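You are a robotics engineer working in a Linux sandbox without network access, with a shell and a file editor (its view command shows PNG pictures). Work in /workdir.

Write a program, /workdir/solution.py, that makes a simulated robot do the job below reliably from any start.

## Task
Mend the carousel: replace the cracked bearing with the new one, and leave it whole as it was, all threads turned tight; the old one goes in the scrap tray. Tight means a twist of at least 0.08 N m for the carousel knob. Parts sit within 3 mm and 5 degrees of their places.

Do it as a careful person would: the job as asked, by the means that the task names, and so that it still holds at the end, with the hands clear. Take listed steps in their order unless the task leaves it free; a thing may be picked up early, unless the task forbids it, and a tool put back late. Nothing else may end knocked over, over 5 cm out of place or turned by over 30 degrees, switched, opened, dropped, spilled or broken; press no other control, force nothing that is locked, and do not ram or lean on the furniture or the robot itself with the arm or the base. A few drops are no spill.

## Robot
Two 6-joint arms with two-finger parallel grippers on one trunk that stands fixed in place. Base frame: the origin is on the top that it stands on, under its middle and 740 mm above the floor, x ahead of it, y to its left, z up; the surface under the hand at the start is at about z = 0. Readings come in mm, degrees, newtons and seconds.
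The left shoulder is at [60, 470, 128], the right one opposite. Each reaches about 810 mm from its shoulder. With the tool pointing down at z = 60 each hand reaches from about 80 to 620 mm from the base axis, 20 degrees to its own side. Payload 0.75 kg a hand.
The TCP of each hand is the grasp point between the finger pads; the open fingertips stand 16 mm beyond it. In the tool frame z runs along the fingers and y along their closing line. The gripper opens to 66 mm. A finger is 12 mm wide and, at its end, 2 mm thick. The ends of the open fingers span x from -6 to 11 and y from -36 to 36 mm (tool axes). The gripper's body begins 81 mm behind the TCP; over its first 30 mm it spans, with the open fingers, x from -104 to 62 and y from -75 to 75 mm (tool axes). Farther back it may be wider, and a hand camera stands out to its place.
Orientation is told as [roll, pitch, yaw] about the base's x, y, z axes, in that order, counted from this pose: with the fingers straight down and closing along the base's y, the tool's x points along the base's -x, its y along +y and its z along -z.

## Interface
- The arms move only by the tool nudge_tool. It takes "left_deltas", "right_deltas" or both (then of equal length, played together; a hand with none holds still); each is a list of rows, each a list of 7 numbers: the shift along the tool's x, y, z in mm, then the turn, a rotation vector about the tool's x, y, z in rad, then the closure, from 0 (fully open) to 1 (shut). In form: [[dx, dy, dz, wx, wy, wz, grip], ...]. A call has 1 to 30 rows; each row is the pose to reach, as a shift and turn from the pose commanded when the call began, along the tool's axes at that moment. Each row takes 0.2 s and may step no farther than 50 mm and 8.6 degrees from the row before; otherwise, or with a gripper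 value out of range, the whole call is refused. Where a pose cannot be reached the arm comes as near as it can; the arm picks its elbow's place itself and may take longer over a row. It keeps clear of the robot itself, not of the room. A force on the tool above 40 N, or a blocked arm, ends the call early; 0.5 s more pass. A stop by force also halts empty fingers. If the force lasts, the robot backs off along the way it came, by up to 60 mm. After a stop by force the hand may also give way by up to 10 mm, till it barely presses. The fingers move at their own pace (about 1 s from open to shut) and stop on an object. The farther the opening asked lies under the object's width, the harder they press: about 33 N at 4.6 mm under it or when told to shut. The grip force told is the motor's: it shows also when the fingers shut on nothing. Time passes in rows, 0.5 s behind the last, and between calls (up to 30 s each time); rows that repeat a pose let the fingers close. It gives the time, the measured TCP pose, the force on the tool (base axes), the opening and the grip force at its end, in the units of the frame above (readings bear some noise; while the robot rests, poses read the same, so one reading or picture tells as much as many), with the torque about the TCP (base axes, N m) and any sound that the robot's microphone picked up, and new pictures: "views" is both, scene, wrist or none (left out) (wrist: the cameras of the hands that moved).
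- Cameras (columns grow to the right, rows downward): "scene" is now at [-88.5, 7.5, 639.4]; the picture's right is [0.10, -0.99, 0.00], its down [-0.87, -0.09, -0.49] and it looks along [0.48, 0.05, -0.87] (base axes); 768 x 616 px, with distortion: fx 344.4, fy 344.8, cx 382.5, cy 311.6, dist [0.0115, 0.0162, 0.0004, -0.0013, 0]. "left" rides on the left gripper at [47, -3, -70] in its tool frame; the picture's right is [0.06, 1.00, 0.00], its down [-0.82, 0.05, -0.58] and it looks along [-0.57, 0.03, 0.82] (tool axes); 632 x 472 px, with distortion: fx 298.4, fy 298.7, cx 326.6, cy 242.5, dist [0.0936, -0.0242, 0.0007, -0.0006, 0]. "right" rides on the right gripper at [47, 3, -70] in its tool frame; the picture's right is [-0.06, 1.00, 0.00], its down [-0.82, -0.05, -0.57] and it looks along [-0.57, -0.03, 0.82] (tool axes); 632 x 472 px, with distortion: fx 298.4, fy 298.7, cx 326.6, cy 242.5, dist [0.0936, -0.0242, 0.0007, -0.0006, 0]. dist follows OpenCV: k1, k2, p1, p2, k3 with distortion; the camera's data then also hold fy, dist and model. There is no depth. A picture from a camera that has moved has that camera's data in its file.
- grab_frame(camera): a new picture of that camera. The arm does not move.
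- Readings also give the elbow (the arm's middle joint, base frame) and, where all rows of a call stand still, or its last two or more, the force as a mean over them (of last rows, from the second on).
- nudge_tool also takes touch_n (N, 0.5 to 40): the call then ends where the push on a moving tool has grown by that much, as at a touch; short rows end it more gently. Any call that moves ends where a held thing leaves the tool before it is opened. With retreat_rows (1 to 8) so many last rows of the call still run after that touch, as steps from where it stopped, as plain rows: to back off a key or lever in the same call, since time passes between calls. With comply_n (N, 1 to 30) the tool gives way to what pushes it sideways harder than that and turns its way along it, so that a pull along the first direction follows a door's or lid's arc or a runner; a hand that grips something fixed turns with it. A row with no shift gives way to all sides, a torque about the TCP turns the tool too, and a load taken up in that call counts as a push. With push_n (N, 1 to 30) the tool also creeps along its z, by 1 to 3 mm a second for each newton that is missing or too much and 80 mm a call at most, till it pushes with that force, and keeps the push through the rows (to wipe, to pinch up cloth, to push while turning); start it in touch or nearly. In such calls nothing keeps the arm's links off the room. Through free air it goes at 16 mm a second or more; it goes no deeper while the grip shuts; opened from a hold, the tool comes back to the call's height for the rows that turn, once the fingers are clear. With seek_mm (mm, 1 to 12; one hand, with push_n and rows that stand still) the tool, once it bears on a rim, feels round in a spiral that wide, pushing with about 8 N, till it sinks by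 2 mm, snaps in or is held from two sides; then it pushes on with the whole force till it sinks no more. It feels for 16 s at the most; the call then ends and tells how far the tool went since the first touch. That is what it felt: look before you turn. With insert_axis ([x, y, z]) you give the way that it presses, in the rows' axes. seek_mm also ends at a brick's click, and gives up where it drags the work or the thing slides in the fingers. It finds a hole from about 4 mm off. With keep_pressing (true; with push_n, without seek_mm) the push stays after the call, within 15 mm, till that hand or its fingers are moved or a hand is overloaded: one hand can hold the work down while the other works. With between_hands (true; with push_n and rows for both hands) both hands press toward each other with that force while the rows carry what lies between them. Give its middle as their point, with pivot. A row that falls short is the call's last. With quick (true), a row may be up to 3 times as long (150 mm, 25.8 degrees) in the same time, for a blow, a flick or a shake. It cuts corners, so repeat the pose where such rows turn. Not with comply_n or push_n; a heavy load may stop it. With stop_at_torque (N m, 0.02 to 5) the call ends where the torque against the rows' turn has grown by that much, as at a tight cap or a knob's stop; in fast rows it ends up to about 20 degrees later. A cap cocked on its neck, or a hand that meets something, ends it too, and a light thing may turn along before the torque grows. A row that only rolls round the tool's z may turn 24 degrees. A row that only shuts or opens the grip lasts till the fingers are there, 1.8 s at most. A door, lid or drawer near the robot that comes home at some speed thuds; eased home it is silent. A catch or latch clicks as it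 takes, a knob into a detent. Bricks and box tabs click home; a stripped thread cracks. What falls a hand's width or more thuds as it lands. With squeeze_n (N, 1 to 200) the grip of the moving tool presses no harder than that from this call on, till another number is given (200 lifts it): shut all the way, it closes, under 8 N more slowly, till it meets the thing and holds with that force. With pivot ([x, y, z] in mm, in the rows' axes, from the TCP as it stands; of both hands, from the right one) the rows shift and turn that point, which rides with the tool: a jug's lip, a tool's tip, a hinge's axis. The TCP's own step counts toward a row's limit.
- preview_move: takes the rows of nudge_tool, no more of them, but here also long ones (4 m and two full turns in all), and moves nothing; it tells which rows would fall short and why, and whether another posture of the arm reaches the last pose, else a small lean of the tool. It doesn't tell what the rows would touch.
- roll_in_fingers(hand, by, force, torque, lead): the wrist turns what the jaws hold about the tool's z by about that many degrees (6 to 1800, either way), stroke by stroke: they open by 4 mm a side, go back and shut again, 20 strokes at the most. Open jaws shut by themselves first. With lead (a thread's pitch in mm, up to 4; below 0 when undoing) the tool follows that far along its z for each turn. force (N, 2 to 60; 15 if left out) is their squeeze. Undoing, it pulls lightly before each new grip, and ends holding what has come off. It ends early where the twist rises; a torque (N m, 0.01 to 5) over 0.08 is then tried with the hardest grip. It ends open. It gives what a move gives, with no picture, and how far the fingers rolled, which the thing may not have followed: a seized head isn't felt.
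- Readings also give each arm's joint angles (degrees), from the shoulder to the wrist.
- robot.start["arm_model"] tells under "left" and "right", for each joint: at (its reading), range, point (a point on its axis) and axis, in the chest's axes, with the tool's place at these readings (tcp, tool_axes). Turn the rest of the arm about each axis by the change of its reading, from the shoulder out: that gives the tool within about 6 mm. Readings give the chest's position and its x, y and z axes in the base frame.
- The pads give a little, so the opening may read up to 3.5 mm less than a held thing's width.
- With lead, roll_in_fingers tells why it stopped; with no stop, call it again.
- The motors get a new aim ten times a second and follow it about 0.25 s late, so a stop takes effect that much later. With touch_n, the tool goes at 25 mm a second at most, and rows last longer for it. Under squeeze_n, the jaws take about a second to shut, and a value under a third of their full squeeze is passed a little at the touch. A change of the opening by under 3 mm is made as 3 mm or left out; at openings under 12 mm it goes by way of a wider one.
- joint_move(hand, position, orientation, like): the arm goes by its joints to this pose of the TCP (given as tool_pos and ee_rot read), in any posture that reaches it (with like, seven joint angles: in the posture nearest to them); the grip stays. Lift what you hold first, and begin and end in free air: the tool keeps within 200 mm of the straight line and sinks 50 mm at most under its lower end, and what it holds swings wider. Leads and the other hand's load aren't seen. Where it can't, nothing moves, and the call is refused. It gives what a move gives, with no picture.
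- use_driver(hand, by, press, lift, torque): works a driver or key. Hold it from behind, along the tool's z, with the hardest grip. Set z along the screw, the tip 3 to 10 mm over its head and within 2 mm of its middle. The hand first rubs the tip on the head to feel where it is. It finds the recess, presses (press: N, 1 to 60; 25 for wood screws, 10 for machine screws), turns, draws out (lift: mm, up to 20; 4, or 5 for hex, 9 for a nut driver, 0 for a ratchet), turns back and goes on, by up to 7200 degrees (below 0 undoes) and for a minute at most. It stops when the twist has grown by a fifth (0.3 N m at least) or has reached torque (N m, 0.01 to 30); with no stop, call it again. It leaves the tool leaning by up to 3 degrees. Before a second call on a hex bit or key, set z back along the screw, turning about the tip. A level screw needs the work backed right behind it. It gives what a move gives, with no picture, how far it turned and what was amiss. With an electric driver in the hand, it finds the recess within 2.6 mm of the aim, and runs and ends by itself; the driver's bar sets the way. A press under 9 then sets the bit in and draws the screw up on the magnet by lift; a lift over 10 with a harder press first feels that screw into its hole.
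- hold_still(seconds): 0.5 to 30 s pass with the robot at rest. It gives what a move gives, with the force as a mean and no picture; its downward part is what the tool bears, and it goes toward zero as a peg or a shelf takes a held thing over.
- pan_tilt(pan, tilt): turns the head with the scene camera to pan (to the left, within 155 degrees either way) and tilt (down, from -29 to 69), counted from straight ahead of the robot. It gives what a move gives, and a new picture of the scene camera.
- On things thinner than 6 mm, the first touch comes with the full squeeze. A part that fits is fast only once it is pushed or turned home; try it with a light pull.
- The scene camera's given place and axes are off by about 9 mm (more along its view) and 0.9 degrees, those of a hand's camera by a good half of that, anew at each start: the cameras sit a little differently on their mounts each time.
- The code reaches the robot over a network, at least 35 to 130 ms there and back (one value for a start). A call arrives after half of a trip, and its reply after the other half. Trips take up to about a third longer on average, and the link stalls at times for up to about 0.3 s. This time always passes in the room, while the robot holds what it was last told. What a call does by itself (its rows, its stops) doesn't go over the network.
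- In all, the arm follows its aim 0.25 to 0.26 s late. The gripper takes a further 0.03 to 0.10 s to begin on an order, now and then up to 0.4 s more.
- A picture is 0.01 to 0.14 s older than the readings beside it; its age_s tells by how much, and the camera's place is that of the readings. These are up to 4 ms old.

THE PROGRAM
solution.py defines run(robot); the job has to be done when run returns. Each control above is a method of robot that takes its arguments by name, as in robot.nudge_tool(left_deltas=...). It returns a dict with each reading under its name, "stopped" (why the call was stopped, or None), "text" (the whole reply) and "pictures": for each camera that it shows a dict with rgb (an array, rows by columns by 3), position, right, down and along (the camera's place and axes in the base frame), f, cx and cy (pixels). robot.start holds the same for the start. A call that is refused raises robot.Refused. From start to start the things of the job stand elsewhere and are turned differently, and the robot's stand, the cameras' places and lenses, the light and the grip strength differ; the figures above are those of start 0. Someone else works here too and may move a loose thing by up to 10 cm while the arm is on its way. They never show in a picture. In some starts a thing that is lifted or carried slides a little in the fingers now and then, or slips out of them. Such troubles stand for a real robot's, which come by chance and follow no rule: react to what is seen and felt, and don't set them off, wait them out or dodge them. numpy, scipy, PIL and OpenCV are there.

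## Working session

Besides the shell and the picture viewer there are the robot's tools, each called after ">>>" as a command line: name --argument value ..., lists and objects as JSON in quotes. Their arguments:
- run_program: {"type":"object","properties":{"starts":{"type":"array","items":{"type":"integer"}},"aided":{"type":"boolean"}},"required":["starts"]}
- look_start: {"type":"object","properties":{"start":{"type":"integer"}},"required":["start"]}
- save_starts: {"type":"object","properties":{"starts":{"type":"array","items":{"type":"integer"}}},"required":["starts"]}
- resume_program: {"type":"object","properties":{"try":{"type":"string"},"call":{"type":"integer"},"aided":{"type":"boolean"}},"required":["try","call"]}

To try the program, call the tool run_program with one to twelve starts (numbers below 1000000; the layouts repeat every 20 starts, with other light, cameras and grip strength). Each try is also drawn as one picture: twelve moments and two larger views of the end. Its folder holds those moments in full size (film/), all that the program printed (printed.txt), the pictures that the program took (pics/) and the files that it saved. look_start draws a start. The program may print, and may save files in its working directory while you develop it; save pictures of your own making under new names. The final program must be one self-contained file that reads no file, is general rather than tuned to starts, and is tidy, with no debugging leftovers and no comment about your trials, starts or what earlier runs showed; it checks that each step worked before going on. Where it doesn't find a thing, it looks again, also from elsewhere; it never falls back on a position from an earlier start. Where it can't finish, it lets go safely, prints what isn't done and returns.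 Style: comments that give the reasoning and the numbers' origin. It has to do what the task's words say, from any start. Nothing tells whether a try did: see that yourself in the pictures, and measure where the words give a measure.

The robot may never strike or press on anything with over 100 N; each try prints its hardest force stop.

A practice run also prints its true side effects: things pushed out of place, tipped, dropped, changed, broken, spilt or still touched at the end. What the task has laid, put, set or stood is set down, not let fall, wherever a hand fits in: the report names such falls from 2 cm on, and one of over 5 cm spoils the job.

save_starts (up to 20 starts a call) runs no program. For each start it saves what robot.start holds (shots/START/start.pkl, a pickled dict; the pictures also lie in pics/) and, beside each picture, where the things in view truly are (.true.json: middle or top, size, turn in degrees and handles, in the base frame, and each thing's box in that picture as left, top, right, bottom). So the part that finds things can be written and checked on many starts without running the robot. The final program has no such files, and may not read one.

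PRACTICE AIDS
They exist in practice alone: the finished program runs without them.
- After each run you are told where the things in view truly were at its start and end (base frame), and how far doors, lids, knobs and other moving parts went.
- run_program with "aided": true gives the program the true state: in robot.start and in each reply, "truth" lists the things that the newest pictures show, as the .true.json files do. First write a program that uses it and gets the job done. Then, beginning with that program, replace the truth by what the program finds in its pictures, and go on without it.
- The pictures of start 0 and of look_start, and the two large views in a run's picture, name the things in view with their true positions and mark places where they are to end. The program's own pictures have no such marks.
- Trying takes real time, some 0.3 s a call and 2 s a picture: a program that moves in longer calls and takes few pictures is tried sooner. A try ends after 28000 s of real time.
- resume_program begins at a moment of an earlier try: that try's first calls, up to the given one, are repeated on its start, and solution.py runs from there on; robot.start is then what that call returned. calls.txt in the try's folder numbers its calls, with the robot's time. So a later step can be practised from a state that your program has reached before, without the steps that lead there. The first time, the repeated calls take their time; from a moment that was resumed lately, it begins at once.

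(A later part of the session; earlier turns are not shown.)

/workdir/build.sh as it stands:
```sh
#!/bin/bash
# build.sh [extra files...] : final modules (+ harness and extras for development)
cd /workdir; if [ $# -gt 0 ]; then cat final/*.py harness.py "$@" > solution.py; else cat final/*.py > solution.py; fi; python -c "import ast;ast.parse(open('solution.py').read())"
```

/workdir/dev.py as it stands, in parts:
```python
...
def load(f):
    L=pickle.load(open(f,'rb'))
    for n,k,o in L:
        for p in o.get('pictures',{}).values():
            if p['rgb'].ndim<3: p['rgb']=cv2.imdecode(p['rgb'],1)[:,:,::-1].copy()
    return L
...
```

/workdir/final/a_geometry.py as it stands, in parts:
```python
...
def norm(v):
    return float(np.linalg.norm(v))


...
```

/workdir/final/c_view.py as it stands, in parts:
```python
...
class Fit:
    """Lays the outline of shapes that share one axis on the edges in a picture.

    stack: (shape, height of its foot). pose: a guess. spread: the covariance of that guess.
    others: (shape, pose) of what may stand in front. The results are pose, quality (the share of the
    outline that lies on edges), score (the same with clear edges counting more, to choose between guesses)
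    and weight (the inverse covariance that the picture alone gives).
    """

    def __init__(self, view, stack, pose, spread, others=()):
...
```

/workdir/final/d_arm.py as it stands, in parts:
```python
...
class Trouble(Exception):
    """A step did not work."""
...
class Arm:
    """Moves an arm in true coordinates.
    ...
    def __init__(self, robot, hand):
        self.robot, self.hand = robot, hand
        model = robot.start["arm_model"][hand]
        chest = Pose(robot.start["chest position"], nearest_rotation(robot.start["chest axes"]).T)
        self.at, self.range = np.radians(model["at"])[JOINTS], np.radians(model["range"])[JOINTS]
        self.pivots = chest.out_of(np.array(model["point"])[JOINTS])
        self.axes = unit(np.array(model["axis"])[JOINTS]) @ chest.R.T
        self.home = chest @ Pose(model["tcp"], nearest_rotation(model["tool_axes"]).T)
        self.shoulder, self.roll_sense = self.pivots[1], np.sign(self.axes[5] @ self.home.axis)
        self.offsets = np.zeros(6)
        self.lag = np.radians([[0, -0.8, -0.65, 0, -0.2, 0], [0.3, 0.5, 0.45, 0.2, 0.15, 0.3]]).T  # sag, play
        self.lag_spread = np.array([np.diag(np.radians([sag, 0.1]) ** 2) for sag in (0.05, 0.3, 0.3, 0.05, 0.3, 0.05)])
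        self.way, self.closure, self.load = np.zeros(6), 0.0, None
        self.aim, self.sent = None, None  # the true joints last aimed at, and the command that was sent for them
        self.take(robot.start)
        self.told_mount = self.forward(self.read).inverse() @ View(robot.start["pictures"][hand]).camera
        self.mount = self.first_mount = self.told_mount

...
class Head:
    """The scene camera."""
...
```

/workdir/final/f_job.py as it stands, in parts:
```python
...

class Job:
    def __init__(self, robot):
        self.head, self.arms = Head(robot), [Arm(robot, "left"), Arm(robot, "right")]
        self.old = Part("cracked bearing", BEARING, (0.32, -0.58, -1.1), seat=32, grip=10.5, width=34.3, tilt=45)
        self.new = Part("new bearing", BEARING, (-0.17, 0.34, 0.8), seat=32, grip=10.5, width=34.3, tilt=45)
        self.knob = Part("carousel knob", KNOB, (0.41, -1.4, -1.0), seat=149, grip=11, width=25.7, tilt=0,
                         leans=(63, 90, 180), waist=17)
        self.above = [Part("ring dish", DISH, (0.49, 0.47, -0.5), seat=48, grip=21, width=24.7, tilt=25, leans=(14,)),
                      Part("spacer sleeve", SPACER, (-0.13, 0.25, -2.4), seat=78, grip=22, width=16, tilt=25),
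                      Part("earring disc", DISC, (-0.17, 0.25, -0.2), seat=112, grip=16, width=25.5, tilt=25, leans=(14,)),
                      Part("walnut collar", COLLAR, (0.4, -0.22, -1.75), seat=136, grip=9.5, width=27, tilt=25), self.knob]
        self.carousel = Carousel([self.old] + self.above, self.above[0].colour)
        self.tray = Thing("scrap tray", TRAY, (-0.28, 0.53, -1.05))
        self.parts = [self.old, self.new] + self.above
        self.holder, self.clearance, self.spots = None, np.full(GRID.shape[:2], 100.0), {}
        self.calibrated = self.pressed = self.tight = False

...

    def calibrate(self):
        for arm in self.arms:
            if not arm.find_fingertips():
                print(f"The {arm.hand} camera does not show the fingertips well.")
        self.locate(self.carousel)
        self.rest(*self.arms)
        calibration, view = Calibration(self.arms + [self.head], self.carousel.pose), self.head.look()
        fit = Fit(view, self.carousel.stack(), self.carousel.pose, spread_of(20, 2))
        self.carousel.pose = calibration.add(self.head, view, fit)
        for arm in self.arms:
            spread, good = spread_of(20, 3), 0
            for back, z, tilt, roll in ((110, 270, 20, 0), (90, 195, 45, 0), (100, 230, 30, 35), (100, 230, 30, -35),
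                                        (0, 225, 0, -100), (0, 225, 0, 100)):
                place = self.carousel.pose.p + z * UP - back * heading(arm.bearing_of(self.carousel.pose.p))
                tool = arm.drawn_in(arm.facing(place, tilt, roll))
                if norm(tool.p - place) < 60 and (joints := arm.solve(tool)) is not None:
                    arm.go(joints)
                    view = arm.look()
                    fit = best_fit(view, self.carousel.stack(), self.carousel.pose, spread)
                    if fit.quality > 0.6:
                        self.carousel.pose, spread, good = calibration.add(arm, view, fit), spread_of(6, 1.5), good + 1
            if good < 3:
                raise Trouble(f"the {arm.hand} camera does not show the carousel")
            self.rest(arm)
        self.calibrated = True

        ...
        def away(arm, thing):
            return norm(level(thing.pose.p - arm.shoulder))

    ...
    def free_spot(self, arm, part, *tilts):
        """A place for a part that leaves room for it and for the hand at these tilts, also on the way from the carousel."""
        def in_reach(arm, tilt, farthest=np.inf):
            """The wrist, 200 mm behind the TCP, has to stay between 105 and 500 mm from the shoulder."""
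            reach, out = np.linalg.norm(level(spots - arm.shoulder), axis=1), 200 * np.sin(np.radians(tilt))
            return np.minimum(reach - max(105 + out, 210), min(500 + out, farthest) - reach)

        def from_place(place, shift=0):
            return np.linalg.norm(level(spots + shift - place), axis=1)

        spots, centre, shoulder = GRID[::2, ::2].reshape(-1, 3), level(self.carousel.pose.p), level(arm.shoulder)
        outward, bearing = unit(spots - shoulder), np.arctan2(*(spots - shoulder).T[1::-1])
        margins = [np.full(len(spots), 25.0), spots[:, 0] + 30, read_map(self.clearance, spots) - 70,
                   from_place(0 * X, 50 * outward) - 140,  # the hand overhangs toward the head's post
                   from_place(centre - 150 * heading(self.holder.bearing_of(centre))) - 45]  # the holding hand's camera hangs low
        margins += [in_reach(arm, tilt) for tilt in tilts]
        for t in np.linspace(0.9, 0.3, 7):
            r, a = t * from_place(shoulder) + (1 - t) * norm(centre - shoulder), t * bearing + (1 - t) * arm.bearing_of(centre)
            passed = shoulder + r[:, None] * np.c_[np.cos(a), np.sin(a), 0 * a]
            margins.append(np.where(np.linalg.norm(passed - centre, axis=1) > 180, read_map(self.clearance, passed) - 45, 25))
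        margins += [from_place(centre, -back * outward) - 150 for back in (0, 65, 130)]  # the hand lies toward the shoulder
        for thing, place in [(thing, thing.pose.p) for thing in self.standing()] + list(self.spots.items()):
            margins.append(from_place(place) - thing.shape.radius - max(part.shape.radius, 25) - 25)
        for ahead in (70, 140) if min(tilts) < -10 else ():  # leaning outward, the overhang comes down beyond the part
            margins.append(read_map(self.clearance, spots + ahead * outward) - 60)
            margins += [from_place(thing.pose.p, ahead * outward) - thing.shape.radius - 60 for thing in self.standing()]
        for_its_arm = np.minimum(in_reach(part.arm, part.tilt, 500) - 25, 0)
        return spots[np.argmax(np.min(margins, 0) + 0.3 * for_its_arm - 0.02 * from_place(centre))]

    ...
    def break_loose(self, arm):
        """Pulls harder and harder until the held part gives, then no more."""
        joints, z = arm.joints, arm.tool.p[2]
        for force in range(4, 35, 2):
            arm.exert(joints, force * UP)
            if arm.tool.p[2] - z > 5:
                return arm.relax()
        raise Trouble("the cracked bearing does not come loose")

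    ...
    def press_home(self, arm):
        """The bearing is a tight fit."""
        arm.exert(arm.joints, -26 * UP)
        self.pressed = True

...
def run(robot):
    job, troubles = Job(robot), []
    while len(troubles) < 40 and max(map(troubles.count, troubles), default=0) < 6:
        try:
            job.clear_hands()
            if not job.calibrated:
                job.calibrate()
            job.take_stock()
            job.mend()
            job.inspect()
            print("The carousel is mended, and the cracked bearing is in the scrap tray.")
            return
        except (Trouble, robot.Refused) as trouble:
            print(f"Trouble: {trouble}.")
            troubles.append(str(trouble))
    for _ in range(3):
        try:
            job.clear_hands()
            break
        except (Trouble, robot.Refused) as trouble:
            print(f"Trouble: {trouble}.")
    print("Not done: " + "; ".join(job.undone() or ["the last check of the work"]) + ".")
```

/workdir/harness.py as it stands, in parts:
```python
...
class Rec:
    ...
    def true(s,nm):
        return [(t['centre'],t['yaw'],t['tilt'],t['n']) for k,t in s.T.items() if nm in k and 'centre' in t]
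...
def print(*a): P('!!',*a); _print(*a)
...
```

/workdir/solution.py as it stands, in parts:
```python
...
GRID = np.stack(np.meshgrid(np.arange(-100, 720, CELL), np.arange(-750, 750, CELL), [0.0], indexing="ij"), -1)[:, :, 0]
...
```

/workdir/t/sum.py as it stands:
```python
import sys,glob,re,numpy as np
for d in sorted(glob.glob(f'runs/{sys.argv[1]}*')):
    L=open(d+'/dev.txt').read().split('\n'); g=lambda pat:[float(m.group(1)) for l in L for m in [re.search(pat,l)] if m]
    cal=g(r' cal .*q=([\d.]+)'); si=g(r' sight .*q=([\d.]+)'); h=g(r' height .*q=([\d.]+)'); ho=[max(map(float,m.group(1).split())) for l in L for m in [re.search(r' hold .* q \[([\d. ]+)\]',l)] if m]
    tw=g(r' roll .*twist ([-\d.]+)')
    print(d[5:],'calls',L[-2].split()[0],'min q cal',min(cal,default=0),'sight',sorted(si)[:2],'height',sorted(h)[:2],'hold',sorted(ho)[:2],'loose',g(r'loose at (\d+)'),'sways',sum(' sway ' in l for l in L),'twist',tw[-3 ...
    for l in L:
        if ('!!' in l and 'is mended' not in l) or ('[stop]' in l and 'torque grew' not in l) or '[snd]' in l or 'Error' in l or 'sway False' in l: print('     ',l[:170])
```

```bash
cd /workdir && python t/sum.py 033 2>&1 | cut -c1-220 | head -70; ./py t/knob.py 033 2>&1 | cut -c1-200 | head -50
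```

```text
033_start80 calls 794 min q cal 0.79 sight [0.65, 0.66] height [0.69, 0.71] hold [0.68, 0.72] loose [26.0, 22.0] sways 4 twist [0.26, 0.27, 0.32]
      302    [stop] stopped in row 11 (right hand): the held thing left the tool; the commanded pose is now the measured one
      302 !! Trouble: the right arm was stopped: stopped in row 11 (right hand): the held thing left the tool; the commanded pose is now the measured one.
033_start81 calls 772 min q cal 0.76 sight [0.05, 0.19] height [0.19, 0.7] hold [0.62, 0.69] loose [16.0] sways 0 twist [0.22, 0.18, 0.28]
      508 !! Trouble: the earring disc is not where it was.
033_start82 calls 787 min q cal 0.79 sight [0.64, 0.64] height [0.63, 0.72] hold [0.67, 0.68] loose [22.0] sways 7 twist [0.28, 0.26, 0.33]
033_start83 calls 750 min q cal 0.81 sight [0.63, 0.67] height [0.59, 0.72] hold [0.67, 0.68] loose [20.0] sways 1 twist [0.18, 0.2, 0.32]
033_start84 calls 743 min q cal 0.71 sight [0.59, 0.63] height [0.73, 0.74] hold [0.62, 0.66] loose [22.0] sways 3 twist [0.2, 0.27, 0.3]
033_start85 calls 742 min q cal 0.72 sight [0.64, 0.64] height [0.72, 0.73] hold [0.66, 0.67] loose [18.0] sways 1 twist [0.2, 0.22, 0.29]
033_start86 calls 769 min q cal 0.79 sight [0.0, 0.54] height [0.22, 0.63] hold [0.67, 0.68] loose [22.0] sways 1 twist [0.21, 0.21, 0.29]
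      607 !! Trouble: the carousel knob is not where it was.
033_start87 calls 724 min q cal 0.77 sight [0.62, 0.62] height [0.69, 0.7] hold [0.7, 0.74] loose [16.0] sways 1 twist [0.23, 0.24, 0.3]
033_start88 calls 766 min q cal 0.8 sight [0.53, 0.61] height [0.67, 0.72] hold [0.6, 0.64] loose [22.0] sways 3 twist [0.2, 0.18, 0.33]
033_start89 calls 779 min q cal 0.78 sight [0.63, 0.65] height [0.65, 0.73] hold [0.69, 0.69] loose [18.0] sways 0 twist [0.24, 0.22, 0.31]
033_start80 0 miss [-0.49 -0.42] rel [0.46 0.44] 0.6 same-roll [0.43 0.63] 0.8 z 154.9 true [0. 1.] 155.0 IN
033_start81 0 miss [-0.92  0.6 ] rel [-0.33  0.38] 0.5 same-roll [-0.34  0.44] 0.6 z 154.8 true [0. 0.] 155.0 IN
033_start82 0 miss [ 0.67 -0.41] rel [ 0.09 -0.33] 0.3 same-roll [ 0.29 -0.18] 0.3 z 157.9 true [1. 1.] 158.0 TOP
033_start83 0 miss [-0.56 -0.52] rel [-0.17  0.66] 0.7 same-roll [-0.18  0.73] 0.8 z 155.9 true [0. 0.] 155.0 IN
033_start84 0 miss [ 0.78 -0.01] rel [ 0.29 -0.05] 0.3 same-roll [ 0.18 -0.05] 0.2 z 157.6 true [0. 0.] 158.0 TOP
033_start85 0 miss [-0.24  0.69] rel [-0.64 -0.36] 0.7 same-roll [-0.61 -0.39] 0.7 z 155.9 true [0. 0.] 155.0 IN
033_start86 0 miss [0.22 0.84] rel [0.45 0.12] 0.5 same-roll [0.41 0.05] 0.4 z 156.4 true [0. 0.] 158.0 TOP
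033_start87 0 miss [-0.88 -0.11] rel [0.49 1.05] 1.2 same-roll [0.43 0.99] 1.1 z 155.5 true [0. 0.] 155.0 IN
033_start88 0 miss [1.07 0.39] rel [ 1.06 -0.82] 1.3 same-roll [ 0.99 -0.83] 1.3 z 155.8 true [0. 0.] 155.0 IN
033_start89 0 miss [ 0.31 -0.44] rel [0.18 1.04] 1.1 same-roll [0.18 0.95] 1.0 z 154.6 true [0. 1.] 155.0 IN
```

```bash
cd /workdir && cat t/track.py | head -30; cat t/knob.py; cat t/tw.py
```

```text
from dev import *
# track.py name runs...: changes of a thing's true pose
nm=sys.argv[1]
for run in sys.argv[2:]:
    L=pickle.load(open(f'runs/{run}/log.pkl','rb')); last=None; print(run)
    for i,(n,k,o) in enumerate(L):
        for t in o.get('truth',[]) or []:
            if nm in t['name'] and 'centre' in t:
                v=(*t['centre'],t['yaw'],t['tilt'])
                if last is None or max(abs(np.array(v)-last))>1.5: print(' ',i,np.array(v).astype(int).tolist(),end=''); last=v
    print()
from lib import *
import re
vec=lambda s:np.array(s.split(),float)
rows=[]
for d in sorted(x for a in sys.argv[1:] for x in glob.glob(f'runs/{a}*')):
    run=d[5:]; lines=open(d+'/dev.txt').read().split('\n'); on=False; st=0
    for i,l in enumerate(lines):
        if '== ' in l: on='start_thread' in l; k=0; n0=int(l.split()[0])
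        if not on: continue
        if ' hold ' in l: nh=int(l.split()[0]); st=1
        if ' settle ' in l and st==1: miss=vec(re.search(r'\[([^\]]+)\]',l).group(1)); st=2
        if ' lower ' in l and st==2:
            st=0; n=int(l.split()[0]); rel,at=[vec(x) for x in re.findall(r'\[([^\]]+)\]',l)[:2]]
            T=truth(run,n); tk=np.array(T['carousel knob']['centre']); tb=np.array(T['walnut collar']['centre'])
            j,a,v=view_at(run,nh); held=None
            h=[l2 for l2 in lines if l2.startswith(f'{nh}   hold')][0]; hp=vec(re.search(r' at \[([^\]]+)\]',h).group(1))
            # the carousel as the hold picture shows it
            j.carousel.pose=j.carousel.pose+level(at-rel-j.carousel.pose.p)
            f=Fit(v,j.carousel.stack(),Pose(j.carousel.pose.p),spread_of([1.5,1.5,1],0.4),[(KNOB,Pose(hp))])
            rel2=(at-f.pose.raised(156).p)[:2]
            print(run,k,'miss',miss[:2],'rel',rel[:2],round(norm(rel[:2]),1),'same-roll',rel2,round(norm(rel2),1),'z',round(rel[2],1),'true',(tk-tb)[:2],tk[2]-13,'IN' if tk[2]-13<157 else 'TOP'); k+=1
from lib import *
for run in sys.argv[1:]:
    L=log(run); ls=[l for l in open(f'runs/{run}/dev.txt') if 'torque grew' in l]
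    if not ls: continue
    n=int(ls[-1].split()[0]); print(run)
    for k in range(n-1,n+14):
        nm,kw,o=L[k]; T={t['name']:t for t in o.get('truth',[])}; h='left' if 'left_deltas' in kw else 'right'
        if o[h+'_gripper_width']>40 and k>n: break
        print('  ',k,o[h+'_joint angles'][6],o[h+'_ft_torque'],o[h+'_ft_force'],o[h+'_gripper_width'],o[h+'_grasp_force'],[(x[:6],T[x]['yaw']) for x in ('carousel knob','walnut collar','earring disc','marble carousel base') if x in T])
```

```bash
cd /workdir && ./py t/track.py base 033_start86 033_start88 033_start81; for s in 86 88 81; do grep -n "==" runs/033_start$s/dev.txt | cut -d: -f2 | tr '\n' ';' | cut -c1-1500; echo; done
```

```text
033_start86
  0 [250, 0, 79, -90, 0]  76 [249, 1, 79, -92, 0]  97 [245, 2, 79, -95, 0]  111 [242, 2, 79, -98, 0]  723 [240, 4, 79, -99, 0]
033_start88
  0 [250, 50, 79, -90, 0]  71 [251, 52, 79, -88, 0]  717 [247, 53, 80, -92, 1]  718 [245, 53, 79, -93, 0]  741 [243, 53, 79, -94, 0]
033_start81
  0 [300, 100, 79, -90, 0]  69 [298, 101, 79, -91, 0]  728 [296, 101, 79, -93, 0]
0 == clear_hands t=0;6 == locate carousel t=4;37 == back_on_spindle new bearing t=104;37 == locate scrap tray t=104;39 == look_for new bearing t=107;46 == pull_off carousel knob t=122;152 == set_down t=302;167 == pull_off walnut collar t=327;180 == set_down t=346;195 == pull_off earring disc t=367;208 == set_down t=386;223 == pull_off spacer sleeve t=405;236 == set_down t=426;251 == pull_off ring dish t=446;264 == set_down t=469;279 == hold_down t=488;292 == pull_off cracked bearing t=510;321 == scrap t=558;324 == set_down t=562;338 == put_on new bearing t=582;344 == pick_up new bearing t=595;397 == put_on ring dish t=666;403 == pick_up ring dish t=682;452 == put_on spacer sleeve t=744;457 == pick_up spacer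 sleeve t=752;500 == put_on earring disc t=807;506 == pick_up earring disc t=815;549 == put_on walnut collar t=873;555 == pick_up walnut collar t=881;594 == put_on carousel knob t=935;600 == pick_up carousel knob t=943;607 == clear_hands t=956;616 == back_on_spindle carousel knob t=967;621 == look_for carousel knob t=980;628 == put_on carousel knob t=996;633 == pick_up carousel knob t=1005;649 == start_thread t=1030;671 == tighten t=1066;761 == inspect t=1266;

0 == clear_hands t=0;6 == locate carousel t=5;37 == back_on_spindle new bearing t=105;37 == locate scrap tray t=105;39 == look_for new bearing t=108;46 == pull_off carousel knob t=127;151 == set_down t=304;167 == pull_off walnut collar t=331;183 == set_down t=357;198 == pull_off earring disc t=377;212 == set_down t=400;227 == pull_off spacer sleeve t=419;243 == set_down t=446;258 == pull_off ring dish t=465;271 == set_down t=487;286 == hold_down t=506;299 == pull_off cracked bearing t=527;327 == scrap t=573;330 == set_down t=578;344 == put_on new bearing t=596;350 == pick_up new bearing t=607;406 == put_on ring dish t=684;412 == pick_up ring dish t=700;472 == put_on spacer sleeve t=785;477 == pick_up spacer sleeve t=792;523 == put_on earring disc t=855;529 == pick_up earring disc t=862;571 == put_on walnut collar t=916;577 == pick_up walnut collar t=924;624 == put_on carousel knob t=994;630 == pick_up carousel knob t=1002;648 == start_thread t=1033;670 == tighten t=1068;759 == inspect t=1257;

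0 == clear_hands t=0;6 == locate carousel t=6;32 == back_on_spindle new bearing t=85;32 == locate scrap tray t=85;34 == look_for new bearing t=88;41 == pull_off carousel knob t=107;141 == set_down t=271;157 == pull_off walnut collar t=296;170 == set_down t=316;186 == pull_off earring disc t=337;201 == set_down t=362;217 == pull_off spacer sleeve t=382;232 == set_down t=407;246 == pull_off ring dish t=427;259 == set_down t=450;273 == hold_down t=468;286 == pull_off cracked bearing t=490;311 == scrap t=533;314 == set_down t=539;329 == put_on new bearing t=559;335 == pick_up new bearing t=570;387 == put_on ring dish t=643;393 == pick_up ring dish t=659;442 == put_on spacer sleeve t=722;447 == pick_up spacer sleeve t=730;495 == put_on earring disc t=801;501 == pick_up earring disc t=809;508 == clear_hands t=819;517 == back_on_spindle earring disc t=833;522 == look_for earring disc t=845;529 == put_on earring disc t=862;534 == pick_up earring disc t=871;580 == put_on walnut collar t=934;586 == pick_up walnut collar t=942;627 == put_on carousel knob t=1002;633 == pick_up carousel knob t=1009;649 == start_thread t=1035;670 == tighten t=1068;765 == inspect t=1259;
```

```bash
cd /workdir && awk '$1>=470 && $1<=520' runs/033_start81/dev.txt | grep -v "  go " | cut -c1-210 | head -50
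```

```text
470   settle 6 [0.23 0.58 1.36] [-0.26 -0.09  0.  ] q [57.  2. 98.  0. 59. -4.]
491   lower 78.2 rel [ 1.01  1.3  78.23] at [301.79 101.06  78.45] aim [300.77  99.77  76.22] F [-3.1  5.1 10.9]
495   sight l carousel q=0.80 [301.12 100.5    0.58] d [0.68 0.71 0.36] lean [0.1  0.17] [([297.0, 101.0, 79.0], -92.0, 0, 495)]
495   height spacer sleeve True 77.3 q=0.75 [([297.0, 101.0, 95.0], -79.0, 0, 495)]
495 == put_on earring disc t=801
495   room l 12.0 [ 75.  -7. 146.  -1.  16.   2.] tilt 25
495   room l 12.0 [57. -4. 98. -0. 76. -0.] tilt 10
498   sight l carousel q=0.89 [300.94  99.84   0.21] d [-0.18 -0.66 -0.38] lean [0.06 0.15] [([297.0, 101.0, 79.0], -92.0, 0, 498)]
501   sight l carousel q=0.83 [300.3  100.18   0.19] d [-0.64  0.33 -0.02] lean [0.18 0.19] [([297.0, 101.0, 79.0], -92.0, 0, 501)]
501 == pick_up earring disc t=809
502   room l 12.0 [ 75. -30. 121.  -0.  79.  -0.] tilt 10
505   sight l earring disc q=0.79 [138.66 173.4   -3.03] d [-1.05 -2.33 -2.03] lean [0.06 0.03] [([134.0, 174.0, 12.0], -113.0, 0, 505)]
508   sight l earring disc q=0.05 [145.7  190.84  -5.37] d [ 7.04 17.44 -2.34] lean [0.41 0.04] [([167.0, 222.0, 12.0], -112.0, 0, 508)]
508 !! Trouble: the earring disc is not where it was.
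508 == clear_hands t=819
517 == back_on_spindle earring disc t=833
517   room l 12.0 [57. -4. 98. -0. 76. -0.] tilt 10
519   sight l carousel q=0.19 [287.87 123.45  -2.29] d [-12.42  23.27  -2.48] lean [-0.12  0.6 ] [([297.0, 101.0, 79.0], -92.0, 0, 519)]
519   height earring disc False -2.4 q=0.19 [([167.0, 222.0, 12.0], -112.0, 0, 519)]
520   sight l carousel q=0.90 [300.92 100.23   0.39] d [0.63 0.05 0.21] lean [0.03 0.11] [([297.0, 101.0, 79.0], -92.0, 0, 520)]
```

```bash
cd /workdir && awk '$1>=700 && $1<=745' runs/033_start88/dev.txt | grep -v "  go " | cut -c1-200 | head -50
```

```text
704   settle 7 [ 1.18  0.91 -0.11] [ 0.19 -0.17 -0.  ] q [ 66.  20.  73.  -0.  87. 148.]
708   roll 150 False w 25.8 [250.56  51.61 172.34] twist 0.09 F [ 1.8 -0.4  0.1] [([251.0, 52.0, 166.0], -32.0, 0, 708)]
710   roll -150 False w 49.8 [249.36  51.1  172.16] twist 0.0 F [ 0.3  1.9 -0.5] [([251.0, 52.0, 166.0], -32.0, 0, 710)]
711   sight l carousel q=0.70 [248.96  50.91  -0.5 ] d [-0.39 -0.24 -0.25] lean [0.24 0.29] [([251.0, 52.0, 79.0], -88.0, 0, 711)]
711   height carousel knob True 153.3 q=0.90 [([251.0, 52.0, 166.0], -32.0, 0, 711)]
714   settle 3 [-0.6  -0.21 -0.09] [ 0.05  0.08 -0.  ] q [ 66.  20.  73.  -1.  86. 149.]
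718   roll 150 False w 26.0 [243.53  53.32 171.34] twist 0.04 F [-3.9  1.8 -0.5] [([246.0, 53.0, 165.0], 28.0, 0, 718)]
720   roll -150 False w 50.0 [248.04  52.62 172.73] twist -0.05 F [ 0.  -0.1 -1. ] [([245.0, 53.0, 165.0], 28.0, 0, 720)]
721   sight l carousel q=0.73 [244.34  52.27   0.28] d [-4.61  1.36  0.78] lean [ 0.05 -0.06] [([245.0, 53.0, 79.0], -93.0, 0, 721)]
721   height carousel knob True 152.0 q=0.88 [([245.0, 53.0, 165.0], 28.0, 0, 721)]
722   settle 1 [-0.32 -0.6   0.31] [-0.12 -0.35 -0.  ] q [ 66.  20.  73.  -1.  87. 148.]
726   roll 150 False w 25.8 [245.04  52.24 172.31] twist 0.05 F [-0.6  1.  -0.2] [([245.0, 53.0, 164.0], 88.0, 0, 726)]
728   roll -150 False w 49.8 [244.84  52.24 173.51] twist -0.04 F [-1.3  2.6 -1.3] [([245.0, 53.0, 164.0], 88.0, 0, 728)]
729   sight l carousel q=0.69 [243.8   52.63   0.22] d [-0.54  0.35 -0.06] lean [ 0.24 -0.18] [([245.0, 53.0, 79.0], -93.0, 0, 729)]
729   height carousel knob True 151.0 q=0.92 [([245.0, 53.0, 164.0], 88.0, 0, 729)]
730   settle 1 [-0.57  0.24 -0.17] [ 0.23  0.11 -0.  ] q [ 66.  20.  74.  -1.  86. 148.]
734   roll 150 False w 26.0 [242.63  52.84 169.71] twist 0.03 F [ 0.  -1.3 -1. ] [([244.0, 53.0, 163.0], 149.0, 0, 734)]
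736   roll -150 False w 50.0 [243.84  52.13 170.93] twist -0.01 F [ 0.4 -2.1  0.7] [([244.0, 53.0, 163.0], 149.0, 0, 736)]
737   sight l carousel q=0.71 [242.49  52.58   0.66] d [-1.32 -0.04  0.44] lean [ 0.11 -0.02] [([244.0, 53.0, 79.0], -94.0, 0, 737)]
737   height carousel knob True 149.9 q=0.90 [([244.0, 53.0, 163.0], 149.0, 0, 737)]
738   settle 1 [ 0.25 -0.34 -0.1 ] [-0.06 -0.21  0.  ] q [ 66.  20.  74.  -1.  86. 149.]
742   roll 150 False w 26.0 [242.74  52.74 170.21] twist 0.01 F [ 0.1 -0.8 -0.2] [([243.0, 53.0, 162.0], -151.0, 0, 742)]
744   roll -150 False w 50.0 [242.74  52.34 171.32] twist -0.0 F [ 1.2 -3.4  1.5] [([243.0, 53.0, 162.0], -151.0, 0, 744)]
745   sight l carousel q=0.70 [242.61  52.47   0.5 ] d [ 0.12 -0.12 -0.16] lean [0.05 0.02] [([243.0, 53.0, 79.0], -94.0, 0, 745)]
745   height carousel knob True 149.1 q=0.89 [([243.0, 53.0, 162.0], -151.0, 0, 745)]
```

```bash
cd /workdir && awk '$1>=60 && $1<=115' runs/033_start86/dev.txt | grep -v "  go " | cut -c1-200 | head -50
```

```text
61   roll -150 False w 25.6 [256.36  -1.27 170.82] twist -0.06 F [1.4 0.5 0.4] [([250.0, 0.0, 163.0], -150.0, 0, 61)]
63   comes_off False 0.0
65   roll 150 False w 49.6 [256.77  -2.36 172.15] twist -0.0 F [ 1.2 -4.5  1.4] [([250.0, 0.0, 163.0], -150.0, 0, 65)]
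66   sight l carousel q=0.73 [257.37  -0.75   0.55] d [-0.09 -0.56  0.08] lean [-0.35  0.04] [([250.0, 0.0, 79.0], -90.0, 0, 66)]
66   height carousel knob True 149.8 q=0.90 [([250.0, 0.0, 163.0], -150.0, 0, 66)]
72   settle 6 [-0.37 -0.09  0.57] [0.17 0.08 0.  ] q [  68.   32.   54.   -3.   95. -148.]
75   roll -150 False w 25.8 [256.25  -0.87 172.  ] twist -0.05 F [-0.5  2.7  0.7] [([250.0, 0.0, 164.0], 148.0, 0, 75)]
77   comes_off False -0.3
79   roll 150 False w 49.8 [254.93   0.52 172.47] twist 0.01 F [-1.5  3.5 -1.3] [([249.0, 1.0, 164.0], 148.0, 0, 79)]
80   sight l carousel q=0.73 [256.29   0.66   0.54] d [-1.08  1.41 -0.  ] lean [-0.42 -0.  ] [([249.0, 1.0, 79.0], -92.0, 0, 80)]
80   height carousel knob True 150.4 q=0.90 [([249.0, 1.0, 164.0], 148.0, 0, 80)]
83   settle 3 [-0.59 -0.49 -0.39] [0.21 0.02 0.  ] q [  68.   32.   55.   -3.   95. -148.]
86   roll -150 False w 25.6 [255.02   0.73 173.08] twist -0.04 F [ 1.  -1.7  0.5] [([249.0, 1.0, 165.0], 85.0, 0, 86)]
88   comes_off False -0.0
90   roll 150 False w 49.6 [254.4    1.63 173.76] twist 0.0 F [-1.5  0.4 -1. ] [([249.0, 1.0, 165.0], 85.0, 0, 90)]
91   sight l carousel q=0.69 [256.05   1.14   0.63] d [-0.24  0.47  0.09] lean [-0.46 -0.  ] [([249.0, 1.0, 79.0], -92.0, 0, 91)]
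91   height carousel knob True 151.2 q=0.90 [([249.0, 1.0, 165.0], 85.0, 0, 91)]
94   settle 3 [ 0.36 -0.15 -1.1 ] [0.13 0.02 0.  ] q [  69.   32.   55.   -3.   95. -148.]
97   roll -150 False w 25.8 [251.76   2.61 174.13] twist -0.0 F [-1.1  2.   1.8] [([245.0, 2.0, 165.0], 23.0, 0, 97)]
99   comes_off False -0.0
101   roll 150 False w 49.8 [251.55   2.51 175.35] twist 0.04 F [ 0.8  0.9 -0.7] [([245.0, 2.0, 165.0], 22.0, 0, 101)]
102   sight l carousel q=0.70 [252.4    1.3    0.56] d [-3.65  0.16 -0.07] lean [-0.41  0.01] [([245.0, 2.0, 79.0], -95.0, 0, 102)]
102   height carousel knob True 152.0 q=0.91 [([245.0, 2.0, 165.0], 22.0, 0, 102)]
108   settle 6 [ 0.17 -0.08 -0.91] [0.27 0.11 0.  ] q [  69.   31.   55.   -3.   95. -148.]
111   roll -150 False w 25.8 [248.72   2.99 175.53] twist -0.03 F [-1.5  0.9 -0.5] [([242.0, 2.0, 166.0], -38.0, 0, 111)]
113   comes_off False -0.0
115   roll 150 False w 49.8 [249.12   2.21 177.65] twist 0.01 F [ 0.9 -2.2  0.8] [([242.0, 3.0, 166.0], -38.0, 0, 115)]
```

View /workdir/runs/033_start86/film.png

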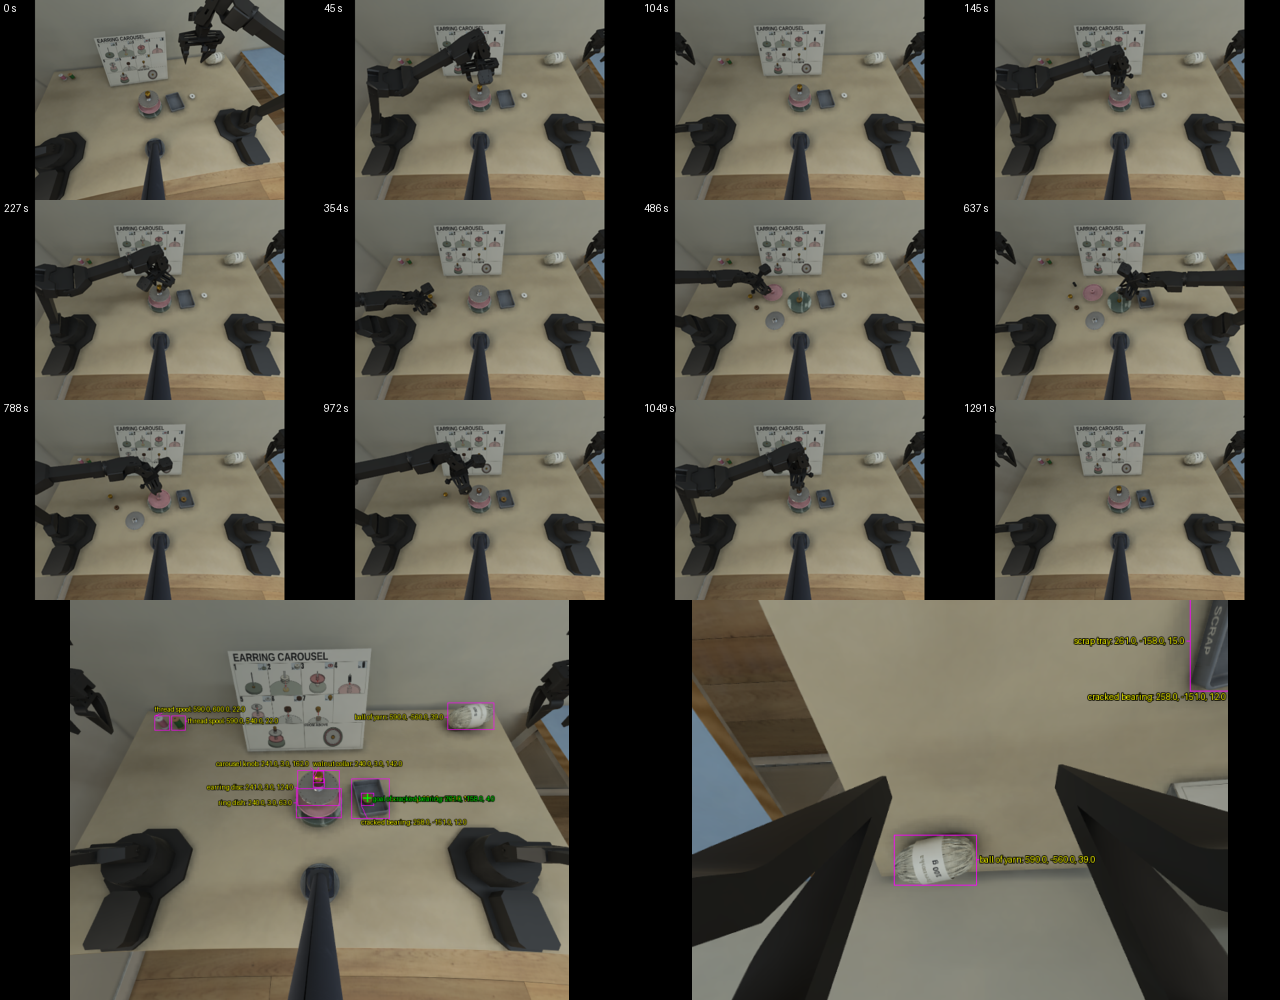

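```bash
cd /workdir && ls runs/033_start86 runs/033_start86/film; ls shots | head -3; python - <<'E'
import json,glob
f=sorted(glob.glob('/workdir/shots/*/pics/*scene*.true.json'))[0]
d=json.load(open(f)); print(f)
for t in (d if isinstance(d,list) else d.get('things',d)): print(str(t)[:260])
E
```

```text
runs/033_start86:
calls.txt
dev.txt
film
film.png
fits
log.pkl
pics
printed.txt
snap
solution.py

runs/033_start86/film:
00_0s.png
01_45s.png
02_104s.png
03_145s.png
04_227s.png
05_354s.png
06_486s.png
07_637s.png
08_788s.png
09_972s.png
10_1049s.png
11_1291s.png
0
1
10
/workdir/shots/0/pics/000_scene.true.json
{'name': 'new bearing', 'centre': [239.0, -128.0, 8.0], 'size': [36.0, 36.0, 16.0], 'yaw': -87.0, 'tilt': 0, 'foot_top_z': [0.0, 16.0], 'box': [458, 321, 477, 341]}
{'name': 'ring dish', 'centre': [300.0, 150.0, 63.0], 'size': [130.0, 130.0, 30.0], 'yaw': -90.0, 'tilt': 0, 'foot_top_z': [48.0, 78.0], 'box': [301, 265, 366, 311]}
{'name': 'earring disc', 'centre': [300.0, 150.0, 124.0], 'size': [113.0, 113.0, 24.0], 'yaw': -90.0, 'tilt': 0, 'foot_top_z': [112.0, 136.0], 'box': [301, 242, 360, 291]}
{'name': 'walnut collar', 'centre': [300.0, 150.0, 142.0], 'size': [28.0, 28.0, 12.0], 'yaw': -90.0, 'tilt': 0, 'foot_top_z': [136.0, 148.0], 'box': [320, 251, 336, 263]}
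{'name': 'carousel knob', 'centre': [300.0, 150.0, 162.0], 'size': [27.0, 27.0, 26.0], 'yaw': -90.0, 'tilt': 0, 'foot_top_z': [149.0, 175.0], 'box': [318, 239, 334, 257]}
{'name': 'scrap', 'top': [354.0, -14.0, 4.0], 'size': [112.0, 82.0], 'yaw': 162.0}
{'name': 'scrap tray', 'centre': [354.0, -14.0, 15.0], 'size': [120.0, 90.0, 30.0], 'yaw': 162.0, 'tilt': 0, 'foot_top_z': [0.0, 30.0], 'box': [386, 250, 443, 308]}
{'name': 'marble carousel base', 'centre': [300.0, 150.0, 79.0], 'size': [150.0, 150.0, 158.0], 'yaw': -90.0, 'tilt': 0, 'foot_top_z': [0.0, 158.0], 'box': [301, 275, 372, 327]}
{'name': 'leaflet', 'centre': [590.0, 154.0, 133.0], 'size': [420.0, 193.0, 265.0], 'yaw': -95.0, 'tilt': 0, 'foot_top_z': [0.0, 265.0], 'box': [249, 71, 452, 241]}
```

```bash
cd /workdir && cat > t/drift.py <<'E'
import pickle,glob,sys,numpy as np
for d in sorted(x for a in sys.argv[1:] for x in glob.glob(f'runs/{a}*')):
    L=pickle.load(open(d+'/log.pkl','rb')); T={}; first={}; hist=[]
    for i,(n,k,o) in enumerate(L):
        for t in o.get('truth',[]) or []:
            if 'centre' in t:
                T[t['name']]=t; first.setdefault(t['name'],t)
                if 'base' in t['name']: hist.append((i,*t['centre'][:2],t['yaw']))
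    b,b0=T['marble carousel base'],first['marble carousel base']
    marks={}
    for l in open(d+'/dev.txt'):
        if '== ' in l: marks.setdefault(l.split('== ')[1].split(' t=')[0],int(l.split()[0]))
    H=np.array(hist); at=lambda n:H[H[:,0]<=n][-1,1:3]
    ph=[0,marks['set_down'],marks['hold_down'],marks['scrap'],marks['start_thread'],marks['tighten'],len(L)]
    rel=[np.linalg.norm(np.array(T[n]['centre'][:2])-b['centre'][:2]) for n in ('new bearing','ring dish','spacer sleeve','earring disc','walnut collar','carousel knob')]
    print(d[5:],'drift %.0f yaw %.0f'%(np.linalg.norm(np.array(b['centre'])-b0['centre']),b['yaw']-b0['yaw']),'by phase',[int(round(np.linalg.norm(at(q)-at(p)))) for p,q in zip(ph,ph[1:])],'rel',np.round(rel[3:]).astype(int).tolist(),'tilt',max(T[n]['tilt'] for n in ('ring dish','earring disc','walnut collar','carousel knob')))
E
./py t/drift.py 031 032 033 2>&1 | tail -32
```

```text
031_start60 drift 1 yaw 1 by phase [1, 0, 0, 0, 0, 0] rel [0, 0, 0] tilt 0
031_start61 drift 1 yaw 0 by phase [1, 0, 1, 0, 0, 0] rel [1, 1, 0] tilt 0
031_start62 drift 4 yaw 0 by phase [0, 0, 4, 0, 0, 0] rel [1, 0, 0] tilt 0
031_start63 drift 0 yaw -1 by phase [0, 0, 0, 0, 0, 0] rel [0, 0, 0] tilt 0
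031_start64 drift 6 yaw -5 by phase [4, 0, 0, 1, 0, 3] rel [1, 0, 0] tilt 0
031_start65 drift 6 yaw -5 by phase [0, 0, 1, 0, 0, 6] rel [0, 1, 0] tilt 0
031_start66 drift 8 yaw -3 by phase [6, 0, 1, 0, 0, 2] rel [0, 0, 0] tilt 0
031_start67 drift 1 yaw -1 by phase [0, 0, 2, 0, 1, 0] rel [0, 0, 0] tilt 0
031_start68 drift 11 yaw 0 by phase [3, 0, 0, 0, 7, 2] rel [1, 1, 0] tilt 0
031_start69 drift 1 yaw -1 by phase [0, 0, 2, 0, 0, 1] rel [1, 0, 0] tilt 0
032_start70 drift 1 yaw 0 by phase [1, 0, 1, 0, 0, 2] rel [0, 0, 0] tilt 0
032_start71 drift 2 yaw -2 by phase [1, 0, 1, 1, 1, 0] rel [1, 1, 0] tilt 0
032_start72 drift 2 yaw 1 by phase [0, 0, 2, 0, 0, 0] rel [1, 1, 0] tilt 0
032_start73 drift 2 yaw -1 by phase [1, 0, 3, 0, 0, 0] rel [1, 1, 0] tilt 0
032_start74 drift 1 yaw 0 by phase [1, 0, 1, 1, 0, 1] rel [0, 0, 0] tilt 0
032_start75 drift 2 yaw -1 by phase [0, 0, 2, 0, 0, 0] rel [1, 1, 0] tilt 0
032_start76 drift 0 yaw 0 by phase [0, 0, 0, 0, 0, 0] rel [1, 1, 0] tilt 0
032_start77 drift 2 yaw 1 by phase [1, 0, 1, 0, 0, 0] rel [1, 1, 0] tilt 0
032_start78 drift 1 yaw 0 by phase [1, 0, 1, 1, 1, 1] rel [1, 1, 0] tilt 0
032_start79 drift 7 yaw -5 by phase [1, 6, 4, 0, 0, 1] rel [0, 1, 0] tilt 0
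033_start80 drift 1 yaw 1 by phase [0, 0, 1, 0, 0, 0] rel [1, 1, 0] tilt 0
033_start81 drift 4 yaw -3 by phase [3, 0, 0, 0, 0, 1] rel [0, 0, 0] tilt 0
033_start82 drift 2 yaw 0 by phase [0, 0, 1, 0, 0, 1] rel [0, 0, 0] tilt 0
033_start83 drift 1 yaw -1 by phase [0, 0, 1, 0, 0, 0] rel [1, 0, 0] tilt 0
033_start84 drift 2 yaw -2 by phase [0, 0, 0, 0, 0, 2] rel [1, 1, 0] tilt 0
033_start85 drift 1 yaw 0 by phase [0, 0, 0, 0, 0, 1] rel [1, 0, 0] tilt 0
033_start86 drift 9 yaw -10 by phase [9, 0, 0, 0, 0, 1] rel [0, 1, 0] tilt 0
033_start87 drift 1 yaw -1 by phase [0, 0, 1, 0, 0, 1] rel [0, 1, 0] tilt 0
033_start88 drift 8 yaw -5 by phase [2, 0, 1, 0, 0, 8] rel [1, 0, 0] tilt 0
033_start89 drift 0 yaw -1 by phase [1, 0, 1, 0, 1, 0] rel [1, 1, 0] tilt 0
```

```bash
cd /workdir && python - <<'E'
def sub(p,a,b):
    s=open(p).read(); assert s.count(a)==1,(p,a); open(p,'w').write(s.replace(a,b))
J='final/f_job.py'
sub(J,"""class Job:
    def __init__(self, robot):
        self.head, self.arms = Head(robot), [Arm(robot, "left"), Arm(robot, "right")]
""","""class Job:
    \"\"\"What is known of the things, and the steps of the work. A step that does not work raises Trouble.\"\"\"

    def __init__(self, robot):
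        self.head, self.arms = Head(robot), [Arm(robot, "left"), Arm(robot, "right")]
        # The seats add up from the parts' heights; the widths are the hubs' diameters, less what the pads give.
""")
sub(J,"""        self.holder, self.clearance, self.spots = None, np.full(GRID.shape[:2], 100.0), {}
""","""        self.holder = None  # the arm that holds the base down
        self.clearance, self.spots = np.full(GRID.shape[:2], 100.0), {}  # the table's map; where parts are to be laid aside
""")
sub(J,"""    def calibrate(self):
""","""    def calibrate(self):
        \"\"\"Each hand sights the carousel at several tilts and rolls, which tells its joints' errors apart.\"\"\"
""")
sub(J,'''at these tilts, also on the way from the carousel."""
''','''at these tilts, also on the way from the carousel.
        Each demand gives a margin in mm, from the sizes of hand and parts; the spot whose least margin is widest wins."""
''')
sub(J,'''        """Pulls harder and harder until the held part gives, then no more."""''',
'''        """Pulls harder and harder until the held part gives, then no more. A push fit takes up to about 25 N."""''')
sub(J,'''        """The bearing is a tight fit."""''','''        """The bearing is a push fit, which takes up to about 25 N."""''')
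sub(J,"""    job, troubles = Job(robot), []
    while len""","""    job, troubles = Job(robot), []
    mishaps = (Trouble, robot.Refused, ValueError, cv2.error)  # the last two come of a picture that shows too little
    # Slips and moved parts come by chance; a trouble that has come six times will not go away.
    while len""")
s=open(J).read(); assert s.count("except (Trouble, robot.Refused) as trouble")==2
open(J,'w').write(s.replace("except (Trouble, robot.Refused) as trouble","except mishaps as trouble"))
D='final/d_arm.py'
sub(D,"""        self.lag = np.radians(""","""        # A first guess, from how far each joint comes to rest off its command.
        self.lag = np.radians(""")
C='final/c_view.py'
sub(C,'''    """Lays the outline''','''    """Lays the outline''')
E
./build.sh && wc -l solution.py && grep -n -i -E "trial|run [0-9]|start [0-9]|debug|truth|open\(|pickle|aided" solution.py; tail -28 solution.py; awk 'length($0)>130' solution.py | wc -l; cp solution.py solution_final1.py
```

```text
1667 solution.py
        steps += [f"the {part.name} is not on the carousel" for part in self.parts[1:] if part not in self.carousel.parts]
        return steps + ["the knob is not turned tight on the mended carousel"] * (not self.tight)


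def run(robot):
    job, troubles = Job(robot), []
    mishaps = (Trouble, robot.Refused, ValueError, cv2.error)  # the last two come of a picture that shows too little
    # Slips and moved parts come by chance; a trouble that has come six times will not go away.
    while len(troubles) < 40 and max(map(troubles.count, troubles), default=0) < 6:
        try:
            job.clear_hands()
            if not job.calibrated:
                job.calibrate()
            job.take_stock()
            job.mend()
            job.inspect()
            print("The carousel is mended, and the cracked bearing is in the scrap tray.")
            return
        except mishaps as trouble:
            print(f"Trouble: {trouble}.")
            troubles.append(str(trouble))
    for _ in range(3):
        try:
            job.clear_hands()
            break
        except mishaps as trouble:
            print(f"Trouble: {trouble}.")
    print("Not done: " + "; ".join(job.undone() or ["the last check of the work"]) + ".")
0
```

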